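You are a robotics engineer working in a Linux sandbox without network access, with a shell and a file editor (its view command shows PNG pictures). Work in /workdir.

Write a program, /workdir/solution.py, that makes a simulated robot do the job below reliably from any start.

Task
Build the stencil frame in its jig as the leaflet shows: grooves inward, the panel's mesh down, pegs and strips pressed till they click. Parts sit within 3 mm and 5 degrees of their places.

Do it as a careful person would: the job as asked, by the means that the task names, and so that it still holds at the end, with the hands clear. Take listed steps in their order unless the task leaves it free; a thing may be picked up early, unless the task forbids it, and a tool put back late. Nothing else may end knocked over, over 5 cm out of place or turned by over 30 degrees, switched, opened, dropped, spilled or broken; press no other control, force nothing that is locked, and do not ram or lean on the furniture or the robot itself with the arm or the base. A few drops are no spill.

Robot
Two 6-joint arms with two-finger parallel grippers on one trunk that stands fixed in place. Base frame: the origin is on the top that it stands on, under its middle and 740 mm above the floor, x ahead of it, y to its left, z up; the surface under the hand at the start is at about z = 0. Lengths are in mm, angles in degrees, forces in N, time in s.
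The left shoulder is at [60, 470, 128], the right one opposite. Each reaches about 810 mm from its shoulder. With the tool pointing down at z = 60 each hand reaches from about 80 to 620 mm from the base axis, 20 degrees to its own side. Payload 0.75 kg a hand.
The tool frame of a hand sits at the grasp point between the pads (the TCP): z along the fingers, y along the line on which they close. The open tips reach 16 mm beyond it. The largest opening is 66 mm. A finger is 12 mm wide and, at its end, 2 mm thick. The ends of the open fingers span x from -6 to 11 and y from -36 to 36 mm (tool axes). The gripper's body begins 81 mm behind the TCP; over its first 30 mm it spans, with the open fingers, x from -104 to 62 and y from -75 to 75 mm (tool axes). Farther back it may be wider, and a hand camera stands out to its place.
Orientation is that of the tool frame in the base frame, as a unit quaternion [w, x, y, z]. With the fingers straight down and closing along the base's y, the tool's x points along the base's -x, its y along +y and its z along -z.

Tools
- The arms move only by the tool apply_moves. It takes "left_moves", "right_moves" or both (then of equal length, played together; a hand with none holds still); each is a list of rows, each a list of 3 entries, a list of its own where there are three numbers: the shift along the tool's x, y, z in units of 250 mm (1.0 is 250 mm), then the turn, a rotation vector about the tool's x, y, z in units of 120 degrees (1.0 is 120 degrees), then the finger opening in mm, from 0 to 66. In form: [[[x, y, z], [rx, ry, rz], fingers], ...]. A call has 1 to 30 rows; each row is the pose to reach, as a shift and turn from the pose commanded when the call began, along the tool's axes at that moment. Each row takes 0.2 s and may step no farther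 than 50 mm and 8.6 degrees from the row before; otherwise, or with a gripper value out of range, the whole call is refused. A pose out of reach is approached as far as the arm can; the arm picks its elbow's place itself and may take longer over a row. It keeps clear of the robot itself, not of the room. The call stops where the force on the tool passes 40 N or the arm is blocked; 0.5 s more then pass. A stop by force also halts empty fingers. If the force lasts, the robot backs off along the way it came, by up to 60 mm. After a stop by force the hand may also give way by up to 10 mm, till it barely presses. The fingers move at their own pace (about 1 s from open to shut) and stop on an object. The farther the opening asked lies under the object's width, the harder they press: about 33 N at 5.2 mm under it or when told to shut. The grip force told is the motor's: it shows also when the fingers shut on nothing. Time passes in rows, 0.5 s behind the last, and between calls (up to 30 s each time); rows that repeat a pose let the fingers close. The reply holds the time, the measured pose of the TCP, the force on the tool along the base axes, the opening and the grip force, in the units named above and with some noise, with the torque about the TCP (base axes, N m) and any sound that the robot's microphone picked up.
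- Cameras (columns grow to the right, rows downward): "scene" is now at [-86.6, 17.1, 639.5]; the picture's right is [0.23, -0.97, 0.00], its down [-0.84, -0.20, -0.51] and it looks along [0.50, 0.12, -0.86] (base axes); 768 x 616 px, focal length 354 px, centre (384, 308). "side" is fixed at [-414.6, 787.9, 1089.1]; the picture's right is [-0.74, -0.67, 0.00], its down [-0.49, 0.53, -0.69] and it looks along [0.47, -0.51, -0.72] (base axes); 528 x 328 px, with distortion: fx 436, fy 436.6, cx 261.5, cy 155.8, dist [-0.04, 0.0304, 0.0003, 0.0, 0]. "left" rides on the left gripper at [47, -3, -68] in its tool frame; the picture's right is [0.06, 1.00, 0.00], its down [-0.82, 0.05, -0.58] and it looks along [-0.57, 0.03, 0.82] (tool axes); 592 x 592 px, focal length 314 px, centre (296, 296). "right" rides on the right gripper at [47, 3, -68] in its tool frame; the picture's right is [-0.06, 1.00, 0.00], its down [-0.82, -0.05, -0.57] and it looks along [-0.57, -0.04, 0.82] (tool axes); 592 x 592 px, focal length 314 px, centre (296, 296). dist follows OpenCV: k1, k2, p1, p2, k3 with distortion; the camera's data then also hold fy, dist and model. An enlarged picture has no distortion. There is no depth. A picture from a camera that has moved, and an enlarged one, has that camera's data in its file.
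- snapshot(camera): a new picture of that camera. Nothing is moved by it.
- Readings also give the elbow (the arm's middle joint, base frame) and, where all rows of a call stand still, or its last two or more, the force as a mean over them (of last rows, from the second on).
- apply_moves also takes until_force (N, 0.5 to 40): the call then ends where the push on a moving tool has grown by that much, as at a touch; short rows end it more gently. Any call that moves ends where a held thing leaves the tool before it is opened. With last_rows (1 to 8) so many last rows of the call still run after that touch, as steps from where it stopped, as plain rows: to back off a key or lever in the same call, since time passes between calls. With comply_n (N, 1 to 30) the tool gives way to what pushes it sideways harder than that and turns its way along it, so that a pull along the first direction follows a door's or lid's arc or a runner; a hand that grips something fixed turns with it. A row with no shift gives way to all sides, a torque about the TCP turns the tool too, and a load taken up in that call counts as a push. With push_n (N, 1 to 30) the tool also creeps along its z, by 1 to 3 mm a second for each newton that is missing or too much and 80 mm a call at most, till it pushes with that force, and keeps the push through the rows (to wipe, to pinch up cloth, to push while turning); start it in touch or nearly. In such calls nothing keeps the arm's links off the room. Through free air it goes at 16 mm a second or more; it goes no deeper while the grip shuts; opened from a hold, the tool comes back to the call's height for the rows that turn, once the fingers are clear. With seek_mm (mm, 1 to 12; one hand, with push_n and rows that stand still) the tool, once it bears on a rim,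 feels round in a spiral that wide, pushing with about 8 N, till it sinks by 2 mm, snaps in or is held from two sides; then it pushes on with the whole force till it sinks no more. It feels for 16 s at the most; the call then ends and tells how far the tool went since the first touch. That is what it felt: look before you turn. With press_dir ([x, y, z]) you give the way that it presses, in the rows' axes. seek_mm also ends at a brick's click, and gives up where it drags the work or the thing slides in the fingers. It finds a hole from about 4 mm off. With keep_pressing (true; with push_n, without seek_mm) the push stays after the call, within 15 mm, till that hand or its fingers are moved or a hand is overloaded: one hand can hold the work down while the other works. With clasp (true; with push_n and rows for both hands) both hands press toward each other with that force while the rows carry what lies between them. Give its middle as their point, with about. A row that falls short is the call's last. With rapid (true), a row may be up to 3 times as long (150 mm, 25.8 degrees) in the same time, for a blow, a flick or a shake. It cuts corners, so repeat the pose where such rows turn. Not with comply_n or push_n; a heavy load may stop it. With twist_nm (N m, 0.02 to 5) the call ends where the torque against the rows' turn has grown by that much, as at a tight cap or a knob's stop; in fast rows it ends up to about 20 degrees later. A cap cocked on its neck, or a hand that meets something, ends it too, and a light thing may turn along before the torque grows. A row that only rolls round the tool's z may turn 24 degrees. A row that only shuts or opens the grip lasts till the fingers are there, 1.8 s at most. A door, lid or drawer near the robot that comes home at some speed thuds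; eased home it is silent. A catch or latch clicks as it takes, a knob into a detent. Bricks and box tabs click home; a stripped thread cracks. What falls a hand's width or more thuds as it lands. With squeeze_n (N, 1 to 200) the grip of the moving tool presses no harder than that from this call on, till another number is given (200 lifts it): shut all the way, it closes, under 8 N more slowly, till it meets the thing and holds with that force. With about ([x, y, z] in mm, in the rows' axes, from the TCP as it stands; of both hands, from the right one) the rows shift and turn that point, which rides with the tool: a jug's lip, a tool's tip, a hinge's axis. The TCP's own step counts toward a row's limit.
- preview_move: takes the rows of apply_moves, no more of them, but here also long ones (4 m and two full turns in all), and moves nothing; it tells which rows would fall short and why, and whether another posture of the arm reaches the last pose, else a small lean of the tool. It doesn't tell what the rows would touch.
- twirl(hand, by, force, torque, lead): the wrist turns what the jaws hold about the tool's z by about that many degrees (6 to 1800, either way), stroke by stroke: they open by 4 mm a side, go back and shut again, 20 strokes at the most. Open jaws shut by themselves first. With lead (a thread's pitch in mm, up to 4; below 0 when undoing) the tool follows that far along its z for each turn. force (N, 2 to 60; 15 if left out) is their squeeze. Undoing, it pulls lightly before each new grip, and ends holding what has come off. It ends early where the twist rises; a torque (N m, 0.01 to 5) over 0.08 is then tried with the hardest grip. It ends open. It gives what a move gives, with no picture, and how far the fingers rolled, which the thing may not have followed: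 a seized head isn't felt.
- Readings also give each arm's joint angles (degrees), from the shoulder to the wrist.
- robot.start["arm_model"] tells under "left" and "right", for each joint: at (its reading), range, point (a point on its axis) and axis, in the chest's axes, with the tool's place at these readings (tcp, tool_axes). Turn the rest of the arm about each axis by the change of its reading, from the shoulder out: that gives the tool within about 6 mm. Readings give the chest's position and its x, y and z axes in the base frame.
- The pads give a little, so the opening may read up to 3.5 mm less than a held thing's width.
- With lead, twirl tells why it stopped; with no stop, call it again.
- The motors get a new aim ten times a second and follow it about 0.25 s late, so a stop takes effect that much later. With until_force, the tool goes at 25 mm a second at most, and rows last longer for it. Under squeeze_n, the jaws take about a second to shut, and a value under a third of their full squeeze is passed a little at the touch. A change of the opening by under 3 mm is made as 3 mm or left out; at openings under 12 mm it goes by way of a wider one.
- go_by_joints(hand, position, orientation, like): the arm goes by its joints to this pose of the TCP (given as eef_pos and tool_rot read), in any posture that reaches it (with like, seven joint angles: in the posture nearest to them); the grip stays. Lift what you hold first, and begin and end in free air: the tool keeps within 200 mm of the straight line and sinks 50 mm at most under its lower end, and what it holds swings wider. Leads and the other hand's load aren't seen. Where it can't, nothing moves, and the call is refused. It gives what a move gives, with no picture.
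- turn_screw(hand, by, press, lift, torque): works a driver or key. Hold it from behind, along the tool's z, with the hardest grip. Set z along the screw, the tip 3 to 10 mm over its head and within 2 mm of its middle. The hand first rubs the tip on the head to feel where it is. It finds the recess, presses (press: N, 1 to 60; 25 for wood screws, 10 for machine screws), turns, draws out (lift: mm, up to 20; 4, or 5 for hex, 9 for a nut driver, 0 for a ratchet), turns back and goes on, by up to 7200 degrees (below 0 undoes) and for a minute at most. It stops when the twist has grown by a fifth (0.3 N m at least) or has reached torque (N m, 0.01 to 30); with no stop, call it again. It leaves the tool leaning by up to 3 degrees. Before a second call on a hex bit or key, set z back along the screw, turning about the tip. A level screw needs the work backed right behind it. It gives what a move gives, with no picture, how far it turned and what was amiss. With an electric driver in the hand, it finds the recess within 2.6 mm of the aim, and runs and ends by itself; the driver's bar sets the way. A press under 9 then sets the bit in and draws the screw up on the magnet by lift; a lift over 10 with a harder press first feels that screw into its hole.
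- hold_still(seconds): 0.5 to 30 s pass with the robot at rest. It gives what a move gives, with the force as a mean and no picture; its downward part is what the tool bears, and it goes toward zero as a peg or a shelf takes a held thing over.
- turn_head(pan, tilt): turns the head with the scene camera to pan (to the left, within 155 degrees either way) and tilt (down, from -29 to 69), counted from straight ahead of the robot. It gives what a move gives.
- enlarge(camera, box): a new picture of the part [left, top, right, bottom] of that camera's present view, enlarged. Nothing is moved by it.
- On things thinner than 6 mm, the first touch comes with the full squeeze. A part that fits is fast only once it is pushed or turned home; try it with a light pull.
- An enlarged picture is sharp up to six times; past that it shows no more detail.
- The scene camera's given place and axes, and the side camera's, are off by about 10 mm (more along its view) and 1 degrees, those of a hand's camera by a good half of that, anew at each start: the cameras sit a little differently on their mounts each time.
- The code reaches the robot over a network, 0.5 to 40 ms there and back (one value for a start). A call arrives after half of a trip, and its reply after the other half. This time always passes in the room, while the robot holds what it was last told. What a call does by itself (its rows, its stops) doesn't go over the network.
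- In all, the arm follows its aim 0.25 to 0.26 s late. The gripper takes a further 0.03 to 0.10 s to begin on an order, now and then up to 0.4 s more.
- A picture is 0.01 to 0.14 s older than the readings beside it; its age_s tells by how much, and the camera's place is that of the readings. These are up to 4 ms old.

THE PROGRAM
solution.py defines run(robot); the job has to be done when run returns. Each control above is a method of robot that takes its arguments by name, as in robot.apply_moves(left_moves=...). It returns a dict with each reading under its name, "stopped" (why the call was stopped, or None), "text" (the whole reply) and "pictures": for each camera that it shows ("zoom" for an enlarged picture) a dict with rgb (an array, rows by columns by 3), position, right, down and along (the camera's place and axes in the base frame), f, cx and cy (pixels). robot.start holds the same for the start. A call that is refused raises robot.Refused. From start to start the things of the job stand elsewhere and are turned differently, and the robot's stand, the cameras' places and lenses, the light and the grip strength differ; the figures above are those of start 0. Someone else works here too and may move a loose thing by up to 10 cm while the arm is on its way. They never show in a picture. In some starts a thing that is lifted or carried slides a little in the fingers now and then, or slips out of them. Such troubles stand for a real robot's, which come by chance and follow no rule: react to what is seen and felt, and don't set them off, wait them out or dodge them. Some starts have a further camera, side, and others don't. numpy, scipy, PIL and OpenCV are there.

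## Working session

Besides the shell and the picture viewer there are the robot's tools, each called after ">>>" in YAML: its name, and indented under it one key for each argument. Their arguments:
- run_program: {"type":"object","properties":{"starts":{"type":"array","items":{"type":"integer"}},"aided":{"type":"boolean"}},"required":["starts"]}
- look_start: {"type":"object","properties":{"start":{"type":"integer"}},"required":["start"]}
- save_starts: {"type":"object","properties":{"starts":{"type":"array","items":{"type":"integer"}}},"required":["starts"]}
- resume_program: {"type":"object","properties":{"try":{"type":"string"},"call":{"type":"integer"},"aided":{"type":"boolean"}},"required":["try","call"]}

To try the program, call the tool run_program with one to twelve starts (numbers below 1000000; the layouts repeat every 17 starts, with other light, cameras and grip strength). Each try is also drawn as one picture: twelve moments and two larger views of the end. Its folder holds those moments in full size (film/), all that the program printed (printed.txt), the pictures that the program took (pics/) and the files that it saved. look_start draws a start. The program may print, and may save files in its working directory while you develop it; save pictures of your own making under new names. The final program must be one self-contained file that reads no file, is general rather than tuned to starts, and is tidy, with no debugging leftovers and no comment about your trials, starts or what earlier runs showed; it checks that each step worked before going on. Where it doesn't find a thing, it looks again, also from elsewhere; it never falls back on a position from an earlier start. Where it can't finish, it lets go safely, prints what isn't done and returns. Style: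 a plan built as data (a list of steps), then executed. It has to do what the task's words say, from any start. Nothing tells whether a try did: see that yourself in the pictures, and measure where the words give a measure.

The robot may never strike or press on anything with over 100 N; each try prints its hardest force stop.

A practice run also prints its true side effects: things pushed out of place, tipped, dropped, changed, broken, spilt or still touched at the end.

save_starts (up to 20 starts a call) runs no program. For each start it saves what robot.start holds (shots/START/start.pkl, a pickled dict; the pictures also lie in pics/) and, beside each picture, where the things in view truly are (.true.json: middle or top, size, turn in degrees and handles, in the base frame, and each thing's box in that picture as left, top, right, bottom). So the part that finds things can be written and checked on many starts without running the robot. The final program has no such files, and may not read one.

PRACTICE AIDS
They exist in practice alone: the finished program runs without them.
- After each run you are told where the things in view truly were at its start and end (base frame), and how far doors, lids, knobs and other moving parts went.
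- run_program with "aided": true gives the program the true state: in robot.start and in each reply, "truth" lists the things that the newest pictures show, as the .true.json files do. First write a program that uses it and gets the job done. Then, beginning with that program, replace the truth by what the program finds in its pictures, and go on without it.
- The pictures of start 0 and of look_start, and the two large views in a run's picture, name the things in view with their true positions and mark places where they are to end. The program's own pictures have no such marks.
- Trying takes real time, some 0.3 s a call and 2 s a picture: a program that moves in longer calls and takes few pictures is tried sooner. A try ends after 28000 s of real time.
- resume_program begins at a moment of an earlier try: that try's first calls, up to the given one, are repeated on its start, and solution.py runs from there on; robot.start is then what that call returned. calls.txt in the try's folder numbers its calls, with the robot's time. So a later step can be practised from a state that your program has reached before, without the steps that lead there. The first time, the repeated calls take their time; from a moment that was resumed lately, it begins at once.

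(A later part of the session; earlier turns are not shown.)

```bash
cd /workdir && cat src/p_job.py && cat dev/ends.py
```

```text
# ---------------------------------------------------------------- the job

Step = collections.namedtuple('Step', 'name action done')
PATIENCE = 14       # how often a step is begun before the job is given up
TOLERANCE = 3.0     # how far from its place a part may end


def free_hands(cell):
    """After a trouble: empties both hands and takes them out of the way."""
    for hand in cell.hands:
        part, hand.held, hand.learnt = hand.held, None, np.zeros((2, 6))
        if part:
            hand.set_fingers(0, 4)
            if hand.opening > 2:
                hand.held, hand.width = part, hand.opening
            else:
                cell.parts.remove(part)
                cell.mishaps.append(hand.tool[:3, 3] * (1, 1, 0))
    for hand in sorted(cell.hands, key=lambda h: h.held is not None):
        if hand.held:
            with contextlib.suppress(Trouble):
                watch_held(cell, hand)
            set_down(cell, hand)
        elif cell.room().for_travel(hand, hand.q[None], cell.beside(hand)).min() < 15:
            cell.draw_back(hand)
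        cell.park(hand)


def inspect(cell):
    """With both hands clear, measures the frame and looks whether everything is still in it; the pegs hardly show from the head."""
    view = cell.head_view()
    gauge_frame(cell, view)
    say('  gauged', cell.worst_offset(), [p.pose[:2, 3] - PLACES[p.kind][p.place][:2, 3] for p in cell.seated('peg') + cell.seated('panel')])
    for part in cell.seated():
        if part.kind != 'peg' and cell.seen_again(part, view) is None:
            print(f'A {part.kind} cannot be made out in its place.')
    cell.inspected = True


def build_plan(cell):
    """The steps in the leaflet's order, each with the test of whether it is done."""
    plan = [Step('find the jig and the parts', cell.find_jig, lambda: cell.base is not None)]
    plan += [Step(f'calibrate the {hand.name} arm', functools.partial(cell.calibrate, hand), lambda h=hand: h in cell.calibrated)
             for hand in cell.hands]
    for kind, count in KIT.items():
        for number in range(1, count + 1):
            plan.append(Step(f'seat {kind} {number}', functools.partial(fit_part, cell, kind),
                             lambda k=kind, n=number: len(cell.seated(k)) >= n))
            if kind in SMALL:
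                plan.append(Step(f'press {kind} {number} till it clicks', functools.partial(press_part, cell, kind),
                                 lambda k=kind, n=number: sum(p.home for p in cell.seated(k)) >= n))
    return plan + [Step('clear the hands and look the frame over', functools.partial(inspect, cell), lambda: cell.inspected),
                   Step('centre the frame in the jig', functools.partial(centre_frame, cell),
                        lambda: cell.inspected and norm(cell.worst_offset()) < min(1.8 + 0.4 * cell.centrings, TOLERANCE))]


def execute(cell, plan):
    """Always does the first step that isn't done; after a trouble it first frees the hands and looks again."""
    begun, troubled = collections.Counter(), False
    while (step := next((s for s in plan if not s.done()), None)) and begun[step] < PATIENCE:
        try:
            if troubled:
                free_hands(cell)
                cell.survey(cell.head_view())
                troubled = False
            else:
                say('STEP', step.name, cell.robot.n, cell.robot.clock)
                begun[step] += 1
                step.action()
        except Exception as trouble:
            print(f'{step.name}: {trouble}')
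            say('TROUBLE', step.name, trouble, cell.robot.n, blame(trouble))
            begun[step] += troubled
            troubled = cell.base is not None


def run(robot):
    cell = Cell(robot)
    plan = build_plan(cell)
    execute(cell, plan)
    undone = [step.name for step in plan if not step.done()]
    for _ in range(3 if undone and cell.base is not None else 0):
        with contextlib.suppress(Trouble, robot.Refused):
            free_hands(cell)
            break
    print('Not done: ' + '; '.join(undone) if undone else 'The frame is built.')
"""ends.py PREFIX: last true place of the jig, the board and the panel in aided runs."""
import sys,glob; sys.path.insert(0,'/workdir/dev')
from calls import calls
for d in sorted(glob.glob(f'/workdir/runs/{sys.argv[1]}*')):
    run=d.split('/')[-1]; last={}
    try: C=calls(run)
    except Exception: continue
    for n,k,r in C:
        if isinstance(r,dict):
            for t in r.get('truth') or []:
                if any(w in t['name'] for w in ('jig','board','panel')): last[t['name']]=(t['centre'][:2],t['yaw'])
    print(run,last)
```

```bash
cd /workdir && cat src/o_skill.py
```

```text
# ---------------------------------------------------------------- picking, passing, seating and pressing

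ENTRY = {'long bar': 9, 'short bar': 10, 'peg': 18, 'panel': 15.5, 'strip': 9}       # height over its place at which a part goes in
SLACK = {'long bar': (0.7, 0.7, 1.5, 0.8, 0.8, 0.35), 'short bar': (0.5, 0.5, 1.5, 0.7, 0.7, 0.4),
         'peg': (0.6, 0.6, 1.8, 2.5, 2.5, 8), 'panel': (0.6, 0.6, 1.8, 0.9, 0.9, 0.35), 'strip': (0.5, 0.5, 1.6, 1.5, 1.5, 0.8)}
REACHING = (1.0, 1.0, 1.0, 2.5, 2.5, 2.5)
LAYING = (0.33, 0.33, 1.0, 0.6, 0.6, 0.16)
AROUND = [(0, 0), (0, 0), (0, 0), (0.6, 0.6), (-0.6, -0.6), (0.6, -0.6), (-0.6, 0.6), (0, 1.3), (0, -1.3), (1.3, 0), (-1.3, 0)]
NUDGES = {**dict.fromkeys(KIT, AROUND),     # where a part is tried, along and across its place; a short bar clear of the shoulders
          'short bar': [(along, -2.2) for along in (0, 0, 0.7, -0.7, 1.3, -1.3, 0.3, -0.3)]}
WELL_LAID = {'long bar': (1.2, 2.5), 'short bar': (1.9, 2.5), 'panel': (3.5, 3.5)}      # how far aside and how high a corner may end
AHEAD = (0, 0.7)        # a peg is left so far beyond its place: pressing draws it toward the robot
FORCES = (5, 9, 13, 17, 21, 25, 29, 33)


def reach_for(hand, goal, kind):
    """Brings the open fingers round a part, along their length."""
    if hand.slide(goal @ back(18), 15):
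        hand.settle(goal @ back(18), PINCH, np.multiply(REACHING, (1.3, 1.3, 3, 1, 1, 1)), 3)
    left = hand.settle(goal, PINCH, REACHING, 6) if hand.sure and hand.slide(goal, 7, 1) else math.inf
    say('    reach', left, gap(goal @ pose(at=PINCH), hand.tool @ pose(at=PINCH)))
    if left > (3 if kind in SMALL else 5):
        raise Trouble('something is in the way of the fingers')


def close_on(hand, part, hold):
    hand.set_fingers(0, 2)
    say('    close', hold.width, hand.opening, hand.reply[hand.name + '_grasp_force'])
    if not max(hold.width - 5, 1) < hand.opening < hold.width + 3:
        hand.set_fingers(hold.opening)
        raise Trouble(f'the fingers missed a {part.kind}')
    hand.held, hand.width = part, hand.opening


def centred(hand, at, hold):
    """The grip on a part that was at a pose, once the pads have drawn it into line between them."""
    step = gap(ORIGIN, inverse(at @ hold.grip @ pose(at=PINCH)) @ hand.tool @ pose(at=PINCH)) * (1, 0, 1, 0, 1, 0)
    return hold.grip @ pose(at=PINCH) @ nudged(ORIGIN, step) @ pose(at=-PINCH)


def wring_out(hand, middle):
    """Draws a standing peg out of its seat, turning it to and fro: it may sit so tight that it would lift the board."""
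    start, risen = hand.tool, 0

    def turned(angles, heights):
        return hand.arm.joints(np.array([pose(rot_z(a), middle + h * UP) @ pose(at=-middle) @ start for a, h in zip(angles, heights)]))

    def limit(angles):
        postures = turned(angles, 0 * angles + 8)
        fine = (joint_room(postures) > 1) & (np.abs(np.diff(np.vstack([hand.q, postures]), axis=0)).max(1) < 25)
        return np.r_[0, angles][np.cumprod(fine).sum()]

    ends = [0] + [limit(np.arange(5, 61, 5) * way) for way in (-1, 1)] * 6
    for first, last in zip(ends, ends[1:]):
        steps = np.linspace(0, 1, abs(last - first) // 7 + 2)[1:]
        hand.follow(turned(first + steps * (last - first), risen + steps * 2))
        risen = min(risen + 2, hand.tool[2, 3] - start[2, 3] + 3)
        say('    wring', last, risen, hand.tool[2, 3] - start[2, 3], hand.reply[hand.name + '_ft_force'], hand.opening)
        if risen > 13:
            break
    hand.follow(turned(np.linspace(last, 0, 10), np.linspace(risen, risen + 3, 10)))


def pick_up(cell, part, onward):
    """Takes a loose part and lifts it. Gives the hand that holds it."""
    for _ in range(4):
        hold = plan_pick(cell, part, onward)
        hand = hold.hand
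        cell.park(cell.other(hand))
        hand.asked = float(hold.opening)
        cell.travel(hand, hand.arm.joints(hold.at @ hold.grip @ back(STAND_BACK)), 3)
        before = [at for at, _ in attitudes(cell, part)]
        if not watch_lying(cell, hand, part):
            if cell.examine(hand, part):
                cell.mishaps.append(part.pose[:3, 3])
                continue
            raise Trouble(f'a {part.kind} is no longer where it was')
        now = [at for at, _ in attitudes(cell, part)]
        if len(now) == len(before):
            at = now[np.argmin([norm(b - hold.at) for b in before])]
            costs, openings = standing(hand, np.array([at @ hold.grip]), np.array([hold.width]), cell.room(part), LEEWAY)
            if np.isfinite(costs[0]) and norm(gap(at, hold.at) / (6, 6, 6, 10, 10, 10)) < 1:
                break
    else:
        raise Trouble(f'a {part.kind} cannot be made out')
    hand.asked = float(openings[0])
    reach_for(hand, shifted(at @ hold.grip, shortfall(cell.room(part), at @ hold.grip, hold.width, hand.asked) * UP), part.kind)
    grip, as_it_lay = centred(hand, at, hold), inverse(part.pose) @ hand.tool
    close_on(hand, part, hold)
    hand.grip = grip
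    if part.kind == 'peg' and part.pose[2, 2] > 0.95 and cell.room(part).wider(7).clearance(carry(part.pose, [(0, 0, -15)])) < -3:
        wring_out(hand, part.pose[:3, 3])
    hand.slide(shifted(hand.tool, 30 * UP), 10, 2)
    watch_held(cell, hand, grips=[as_it_lay] if part.kind == 'strip' else [])
    return hand


def hand_over(cell, giver, hold):
    """Passes a part to the other hand, unless a close look shows that the two grips don't go together."""
    part, taker = giver.held, hold.hand
    cell.park(taker)
    cell.travel(giver, giver.arm.joints(hold.at @ giver.grip))
    taker.asked = float(hold.opening)
    cell.travel(taker, taker.arm.joints(giver.tool @ inverse(giver.grip) @ hold.grip @ back(STAND_BACK)), 3)
    at = watch_held(cell, giver, taker)[taker] @ part.pose
    if not np.isfinite(passing(giver.grip, giver.width, hold.grip[None], [hold.width], 1.0)[0]):
        return
    try:
        reach_for(taker, at @ hold.grip, part.kind)
        grip = centred(taker, at, hold)
        close_on(taker, part, hold)
    except Trouble as trouble:
        print(f'passing a {part.kind}: {trouble}')
        cell.draw_back(taker, 2)
        watch_held(cell, giver, taker)
        return
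    taker.grip, giver.held = grip, None
    giver.set_fingers(giver.width + TAKING_ROOM + 2, 1)
    cell.draw_back(giver, 2)
    watch_held(cell, taker, giver)


def set_down(cell, hand):
    """Lays the part in a hand on a bare spot of the table."""
    tool, opening = resting_place(cell, hand)
    say('  set down', hand.held.kind, (tool @ inverse(hand.grip))[:3, 3], (tool @ inverse(hand.grip))[2, :3])
    cell.park(cell.other(hand))
    cell.travel(hand, hand.arm.joints(shifted(tool, 35 * UP)))
    hand.slide(tool, 6, 1)
    let_go(cell, hand, opening)


def let_go(cell, hand, opening):
    hand.held.pose, hand.held = hand.tool @ inverse(hand.grip), None
    hand.set_fingers(opening, 1)
    cell.draw_back(hand, 3)


def height_over(hand, place):
    """How far the part in a hand is above a place."""
    return (hand.tool @ inverse(hand.grip))[2, 3] - place[2, 3]


def foot_of(hand):
    """The middle of the held part's underside, in the tool's axes."""
    return carry(inverse(hand.grip), hand.held.shape.low * Z)


def enter(hand, place):
    """Lines a part up just over its place and lowers it gently. Gives how deep it went in; -inf if it was blocked."""
    kind, foot = hand.held.kind, foot_of(hand)
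    q = hand.arm.joints(shifted(place, (ENTRY[kind] - 0.5) * UP) @ hand.grip)
    down = np.array([0, -1 / hand.arm.slopes(q, foot)[2, 1], 0, 0, 0, 0])      # the shoulder alone lowers it most exactly
    hover = hand.arm.tool(q - 3.5 * down)
    hand.slide(hover, 6)
    left = hand.settle(hover, foot, SLACK[kind]) if hand.sure else math.inf
    say('    hover', left, gap(hover @ pose(at=foot), hand.tool @ pose(at=foot)))
    if not np.isfinite(left):
        hand.sure = False
        return -math.inf
    hand.ease(down * (height_over(hand, place) - ENTRY[kind] + 5), 4)
    say('    enter', height_over(hand, place) - ENTRY[kind], gap(place, hand.tool @ inverse(hand.grip)), carry(hand.tool, foot)[:2] - place[:2, 3])
    return ENTRY[kind] - height_over(hand, place)


def push_in(hand, place, height):
    """Pushes a peg or a strip in, down to a height over its place. Tells whether it went."""
    foot = foot_of(hand)
    lowest = place[2, 3] + hand.held.shape.low[2] + height + 1
    tool = shifted(place, min(height_over(hand, place), 8) * UP) @ hand.grip
    return carry(hand.tool, foot)[2] < lowest or hand.bear_down(tool, foot, FORCES[:4], lowest, 3) < lowest or hand.clicked


def pin(hand, hole, place, height):
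    """Takes a peg from the upper bar's hole on into the lower one's, and draws both bars into line with it."""
    foot, over = foot_of(hand), shifted(hole, 11.5 * UP) @ hand.grip
    hand.slide(over, 3)
    dbg = hand.settle(over, foot, SLACK['peg'], 5)
    say('    lower', dbg, gap(over @ pose(at=foot), hand.tool @ pose(at=foot)))
    if height_over(hand, hole) > 14.2 or not push_in(hand, hole, height):
        return False
    say('    pinned', gap(place, hand.tool @ inverse(hand.grip))[:3])
    hand.settle(shifted(place, np.r_[AHEAD, height_over(hand, place)]) @ hand.grip, foot, SLACK['peg'], 4)
    say('    drawn', gap(place, hand.tool @ inverse(hand.grip))[:3])
    return True


def seat(cell, hand, index, turned, opening):
    """Puts the part in a hand into a place and lets it go; keeps it if it has turned too far in the fingers for that."""
    part, kind, room = hand.held, hand.held.kind, cell.room()
    over = shifted(place_of(cell, kind, index) @ turned, (ENTRY[kind] + 7) * UP)
    cell.park(cell.other(hand))
    cell.travel(hand, hand.arm.joints(shifted(over, 18 * UP) @ hand.grip))
    hand.slide(over @ hand.grip, 10, 3)
    watchers, hand.clicked = stand_by(cell, hand, over[:3, 3] + (part.shape.low[2] - 1) * UP), False

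    def aim():
        """Looks. Gives the place as the hand has to be sent to it: by the bars, by the long bars alone, and by the jig."""
        frame = watch_held(cell, *watchers, zoom=2 if kind in SMALL else 1)[hand]
        return frame @ [place_of(cell, kind, index), place_of(cell, kind, index, BARS[:1]), PLACES[kind][index]] @ turned

    def level_in(place):
        """Whether all of the part has gone in; one end may hang on the rim while the other turns in the fingers."""
        say('    level', off_place(part.shape, hand.tool @ inverse(hand.grip), place)[1] - LET_GO[kind])
        return off_place(part.shape, hand.tool @ inverse(hand.grip), place)[1] < LET_GO[kind] + 4.5

    def lay(place, height):
        hand.slide(shifted(place, (height + 0.7) * UP) @ hand.grip, 4, 3)
        place = aim()[0]
        if not level_in(place):
            return False
        dbg = hand.settle(shifted(place, height * UP) @ hand.grip, foot_of(hand), np.multiply(LAYING, 2 if kind == 'panel' else 1), 14)
        say('    lay', dbg, gap(shifted(place, height * UP), hand.tool @ inverse(hand.grip)), height)
        return True

    for nudge in NUDGES[kind] @ PLACES[kind][index][:3, :2].T:
        place, lower, proper = aim()
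        if cell.stray_bar(3.6):
            raise Trouble('a bar seems to have been pushed out of its place')
        lowest = shifted(place, LET_GO[kind] * UP) @ hand.grip
        if not np.isfinite(standing(hand, lowest[None], np.array([hand.width]), room, 2 * LEEWAY)[0][0]):
            say('    TURNED')
            return
        height = LET_GO[kind] + shortfall(room, lowest, hand.width, opening)
        depth = enter(hand, shifted(place, nudge))
        blocked = not hand.sure
        if kind == 'peg':
            went = depth > 2.5 and pin(hand, shifted(lower, nudge), proper, height)
        elif kind == 'strip':
            went = depth > 0.5 and push_in(hand, shifted(place, nudge), height) and (hand.clicked or level_in(aim()[0]))
        else:
            went = depth > min(2.5, ENTRY[kind] - height - 1) and lay(place, height)
        if went:
            break
        hand.slide(shifted(hand.tool, -height_over(hand, over) * UP), 5, 3)
        if blocked:
            raise Trouble(f'something is in the way of a {kind}')
        hand.make_sure()
    else:
        cell.jammed = True
        raise Trouble(f'a {kind} will not go in')
    left_at = LET_GO[kind] if kind in SMALL and not hand.clicked else 0
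    part.place, part.home = index, hand.clicked and kind in SMALL
    try:
        let_go(cell, hand, opening)
    finally:
        part.pose = shifted((PLACES[kind][index] if kind == 'peg' else place_of(cell, kind, index)) @ turned, left_at * UP)
    if kind not in SMALL:
        check_seated(cell, part, part.pose, watchers)


def check_seated(cell, part, place, watchers):
    """Counts a bar or the panel as loose again unless it lies flat and well enough for what follows."""
    watch_seated(cell, part, watchers)
    aside, height = off_place(part.shape, part.pose, place)
    say('    seated', aside, height, gap(place, part.pose))
    if aside > WELL_LAID[part.kind][0] + 0.3 * part.tries or height > WELL_LAID[part.kind][1]:
        part.tries += 1
        cell.unseat(part)
    else:
        part.pose = nudged(place, gap(place, part.pose) * ON_THE_LEVEL)


def bring(cell, part):
    """Takes a part that is in a hand to a free place, from hand to hand if need be."""
    for _ in range(6):
        hand = next(h for h in cell.hands if h.held)
        room, turns = cell.room(), alike(part.kind)
        ways = seating(cell, part.kind, hand, turns @ hand.grip, np.full(len(turns), hand.width), room, LEEWAY)
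        cost, index, k = min(((costs.min(), index, costs.argmin()) for index, (costs, _) in ways.items()), default=(np.inf, 0, 0))
        start = Hold(hand, hand.grip, hand.width, None, None)
        keeping = cost - (8 if part.kind == 'panel' else 2)     # a part that is passed on may slip, the panel above all
        _, holds = chain_of_holds(part.kind, [(0, keeping, start)], finishing(cell, part.kind, room), cell.hands, room)
        say('  plan', hand.name, cost, _, index, holds and [(h.hand.name, float(h.width), round(angle_between(h.grip[:3, 2], -UP))) for h in holds])
        if holds is None:
            break
        if len(holds) > 1:
            hand_over(cell, hand, holds[1])
        else:
            seat(cell, hand, index, turns[k], ways[index][1][k])
            if not hand.held:
                return
    raise Trouble(f'a {part.kind} cannot be brought to its place')


def fit_part(cell, kind):
    """Fetches a part of a kind and seats it, or else clears away one that is in the way."""
    if not cell.loose(kind):
        seated = len(cell.seated(kind))
        cell.survey(cell.head_view())
        if not cell.loose(kind) and len(cell.seated(kind)) == seated:
            cell.look_around(kind)
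        if not cell.loose(kind):
            return
    part = next_part(cell, kind)
    origin = part.pose[:3, 3]
    try:
        hand = pick_up(cell, part, part.kind == kind)
    except Trouble:
        cell.mishaps.append(origin)
        raise
    if part.kind == kind:
        bring(cell, part)
    else:
        set_down(cell, hand)


def pressing_pose(cell, point, noise):
    """The hand, and the pose of its tool, that can best press down on a point with shut fingers."""
    tools = np.array([pose(turn(rot_z(way) @ X * lean) @ rot_z(yaw) @ DOWN) for yaw in range(0, 360, 30)
                      for lean in range(0, 41, 10) for way in range(0, 360 if lean else 1, 30)])
    ends = carry(tools, [(x, y, 16) for x in (-1.45, 8.45) for y in (-2.1, 2.1)])
    lowest = ends[..., 2] < ends[..., 2].min(1, keepdims=True) + 0.4
    tools = shifted(tools, point - (ends * lowest[..., None]).sum(1) / lowest.sum(1, keepdims=True))
    room, ways = cell.room(), []
    for hand in cell.hands:
        costs = standing(hand, shifted(tools, 9 * UP), np.zeros(len(tools)), room)[0] + 8 * (1 + tools[:, 2, 2])
        costs += np.nan_to_num(np.abs(hand.arm.joints(tools) - hand.q).max(1)) / 100 + cell.rng.uniform(0, noise)
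        ways.append((costs.min(), hand, tools[costs.argmin()]))
    cost, hand, tool = min(ways, key=lambda way: way[0])
    if not np.isfinite(cost):
        raise Trouble('neither hand can press there')
    return hand, tool


def press_part(cell, kind):
    """Presses a peg or a strip down till it clicks."""
    part = next(p for p in cell.seated(kind) if not p.home)
    along = (0, 14, -14)[part.tries % 3] * (kind == 'strip')
    top = carry(part.pose, (along, 0, part.shape.high[2]))
    home = PLACES[kind][part.place][2, 3] + part.shape.high[2]
    hand, tool = pressing_pose(cell, top, 3 * part.tries)
    tip = carry(inverse(tool), top)
    cell.park(cell.other(hand))
    hand.asked, hand.clicked = 0.0, False
    cell.travel(hand, hand.arm.joints(shifted(tool, 25 * UP)))
    hand.slide(shifted(tool, 4 * UP), 10)
    hand.settle(shifted(tool, 4 * UP), tip, (1, 1, 2, 4, 4, 8), 4)
    proud = hand.bear_down(tool, tip, FORCES, home - 4, 6) - home
    say('    pressed', hand.clicked, proud)
    part.tries += 3 if kind == 'strip' and proud > 7.5 else 1
    part.home = hand.clicked or part.tries > 2 and -1 < proud < (2 if kind == 'strip' else 1.3)
    if part.home:
        part.pose = shifted(part.pose, (home - top[2]) * UP)
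    hand.slide(shifted(hand.tool, 25 * UP), 12)
    if not part.home:
        look_again(cell, hand, part)
        raise Trouble(f'a {kind} has not clicked')


def look_again(cell, hand, part):
    """Finds out what has become of a part that did not click. After three tries, or one on the rim, it is to come out again."""
    hand.set_fingers(WIDE, 4)
    cell.parts.remove(part)
    cell.mishaps.append(part.pose[:3, 3])
    watch_seated(cell, part, [hand])
    part.place = None
    cell.take_in(part)
    if part.tries > 2:
        part.place, part.tries = None, 0


def centre_frame(cell):
    """Draws the finished frame, by the heads of two opposite pegs, away from the side to which a part is too far off."""
    cell.inspected, cell.centrings = False, cell.centrings + 1
    against = -cell.worst_offset() / 5
    for peg in [p for p in cell.seated('peg') if p.place in (0, 3)]:
        hold = min((first for first in first_holds(cell, peg) if first[2].width == 18), key=lambda first: first[0])[2]
        hand = hold.hand
        cell.park(cell.other(hand))
        hand.asked = float(hold.opening)
        cell.travel(hand, hand.arm.joints(hold.at @ hold.grip @ back(STAND_BACK)))
        reach_for(hand, hold.at @ hold.grip, 'peg')
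        goal = pose(hold.at[:3, :3], PLACES['peg'][peg.place][:3, 3] + against) @ centred(hand, hold.at, hold)
        try:
            hand.set_fingers(0, 2)
            dbg = hand.settle(goal, PINCH, SLACK['peg'], 5)
            say('    centred', hand.name, hand.opening, dbg, gap(goal @ pose(at=PINCH), hand.tool @ pose(at=PINCH)))
        finally:
            hand.set_fingers(hold.opening, 1)
        cell.draw_back(hand, 3)
```

```bash
cd /workdir && cat src/0_head.py src/c_parts.py; ls runs/035_start170 | head; ls runs/035_start170/film | head -30
```

```text
import collections
import contextlib
import functools
import itertools
import math

import cv2
import numpy as np
from scipy.optimize import linprog
from scipy.spatial import ConvexHull
from scipy.spatial.transform import Rotation
# ---------------------------------------------------------------- the kit and the gripper

SLOT_Y = 5.05       # a bar's slots lie this far from its middle, on the side of its groove
FLOOR = 23.0        # height of the jig's floor
BOARD_TOP = 9.0


def slot(x):
    return block(x - 30.5, x + 30.5, SLOT_Y - 3.1, SLOT_Y + 3.1, 0, 10)


def make_long_bar():
    return Shape([block(-130, 130, -17, 17, -10, 0), block(-95, 95, -17, 17, 0, 5), block(-95, 95, -17, 12, 5, 10)],
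                 [slot(-45), slot(45)], [rim(x, 0, 0, 4.5, 1, -1, count=24) for x in (-113, 113)], 'wood')


def make_short_bar():
    return Shape([block(-65.3, 65.3, -17, 17, -10, 0), block(-100, 100, -17, 17, 0, 5), block(-100, 100, -17, 12, 5, 10),
                  block(71, 100, 12, 17, 5, 10), block(-100, -71, 12, 17, 5, 10)],
                 [slot(0)], [rim(x, 0, 10, 4.5, 1, -1, count=24) for x in (-83, 83)], 'wood')


def make_panel():
    def ring(x, y, z0, z1, **how):
        return [block(-x, x, 59, y, z0, z1, **how), block(-x, x, -y, -59, z0, z1, **how),
                block(89, x, -59, 59, z0, z1, **how), block(-x, -89, -59, 59, z0, z1, **how)]
    metal = ring(99.5, 69.5, 5.5, 10, bevel=0.5) + ring(95, 65, -10, 5.5)
    shape = Shape(metal + [block(-89, 89, -59, 59, -10, -8.4)], step=3, motley=metal)
    printed_dots = [rim(30.26 * i, 0, -8.4, 11.78, 1, 0, count=30) for i in range(-2, 3)]
    shape.edges = np.vstack([shape.edges[shape.edges[:, 2] > 9]] + printed_dots)       # the walls mirror their surroundings
    return shape


def make_peg():
    return Shape([drum(0, 0, 9, 3, 15), drum(0, 0, 3.9, -13, 3), drum(0, 0, 2.7, -15, -13, 3.9)], [],
                 [rim(0, 0, 15, 9, 1, bevel=2.0), rim(0, 0, 3, 9, -1), rim(0, 0, -15, 2.7, -1, count=16),
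                  flank(9, 3.5, 12.5), flank(3.9, -12.5, 2.5)], 'black')


def make_strip():
    tip = Solid(outline(-28.8, 28.8, -1.85, 1.85, -8.5), outline(-30, 30, -2.6, 2.6, -6.8))
    return Shape([block(-34, 34, -11.5, 11.5, 0.5, 8.5, bevel=1.0), block(-30, 30, -2.6, 2.6, -6.8, 0.5), tip],
                 colour='blue', step=1.5)


def make_corners():
    def profile(inner, outer):
        return [(inner, FLOOR), (outer, FLOOR), (outer, 32), (inner + 3, 32), (inner, 27.8)]
    solids = []
    for mirror in itertools.product((1, -1), (1, -1), (1,)):
        solids.append(Solid(*[np.array([(x, y, z) for x, z in profile(131, 144.2)]) * mirror for y in (69.9, 114.1)]))
        solids.append(Solid(*[np.array([(x, y, z) for y, z in profile(101, 114.1)]) * mirror for x in (100, 130.2)]))
    return Shape(solids, colour='yellow', step=3)


def make_racks():
    return Shape([block(x - 36, x + 36, y - 9, y + 9, BOARD_TOP, 19.5) for x, y in RACK_SLOTS]
                 + [block(191.5, 398.5, -149, -121, BOARD_TOP, 22.6)],
                 [block(x - 31.2, x + 31.2, y - 3.2, y + 3.2, 12, 19.5) for x, y in RACK_SLOTS], [], 'wood', step=4)


def make_fingers(opening):
    """Both fingers in the tool's axes; only the straight ends have edges that are fitted."""
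    sections = [(16, -1.45, 8.45, 0, 2.1), (-24, -15, 16.9, 3.6, 17.4), (-38, -20, 29, 4.5, 23), (-81, -25, 29, 5, 26)]
    solids = []
    for side in (1, -1):
        cuts = [np.array(outline(x0, x1, y0 + opening / 2, y1 + opening / 2, z)) * (1, side, 1)
                for z, x0, x1, y0, y1 in sections]
        solids += [Solid(cuts[i + 1], cuts[i], edged=i == 0) for i in range(3)]
        solids[-3].edges = solids[-3].edges[4:]
    return Shape(solids, colour='black', step=1.0)


@functools.lru_cache(maxsize=None)
def fingers_at(tenths):
    return make_fingers(tenths / 10)


RACK_SLOTS = list(itertools.product((235, 355), (-75, -28, 19)))
SHAPES = {'long bar': make_long_bar(), 'short bar': make_short_bar(), 'panel': make_panel(),
          'peg': make_peg(), 'strip': make_strip()}
PLACES = {'long bar': [pose(rot_z(180), (0, 83.3, 33)), pose(at=(0, -83.3, 33))],
          'short bar': [pose(rot_z(90), (113, 0, 33)), pose(rot_z(-90), (-113, 0, 33))],
          'peg': [pose(at=(x, y, 40)) for x in (113, -113) for y in (83, -83)],
          'panel': [pose(at=(0, 0, 32.5))],
          'strip': [pose(at=(x, y, 42.5)) for x in (45, -45) for y in (83.3 - SLOT_Y, SLOT_Y - 83.3)]
          + [pose(rot_z(90), (x, 0, 42.5)) for x in (113 - SLOT_Y, SLOT_Y - 113)]}
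CORNERS, RACKS = make_corners(), make_racks()
JIG = Shape([block(-146, 146, -116, 116, BOARD_TOP, FLOOR, bevel=0.8)], colour='dark', step=8)
BOARD = Shape([block(-440, 440, -165, 165, 0, BOARD_TOP, bevel=0.8)], step=12)
STATION = [(shape, ORIGIN) for shape in (CORNERS, JIG, RACKS, BOARD)]
LEAFLET = Solid(outline(-215, 215, 177, 380, 0), outline(-215, 215, 332, 380, 265), edged=False)
WALL = Solid(outline(-800, 800, 372, 400, 0), outline(-800, 800, 372, 400, 900), edged=False)
BACKDROP = Shape([LEAFLET, WALL], motley=[LEAFLET, WALL])
PALM = Shape([block(-22, 27, -76, 76, -112, -72), block(27, 63, -13, 13, -90, -58), block(-104, -22, -33, 33, -130, -81),
              block(-36, 36, -36, 36, -230, -112)], step=50)
PEDESTALS = Shape([drum(0, 0, 56, 0, 60)] + [drum(60, y, radius, 0, top) for y in (-470, 470)
                                             for radius, top in ((120, 10), (80, 78), (42, 170))], colour='black')
POLE = Shape([drum(-20, 0, 55, 0, 900)])
KEEP_OUT = Shape([drum(0, 0, 107, 0, 67), drum(0, 0, 34, 0, 153)])      # what an arm shuns round its own foot
BODY = [(POLE, ORIGIN)] + [(KEEP_OUT, pose(at=(60, y, 0))) for y in (-470, 470)]
calls.txt
film
film.png
pics
printed.txt
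solution.py
00_0s.png
01_33s.png
02_92s.png
03_147s.png
04_211s.png
05_292s.png
06_454s.png
07_628s.png
08_781s.png
09_918s.png
10_1130s.png
11_1279s.png
```

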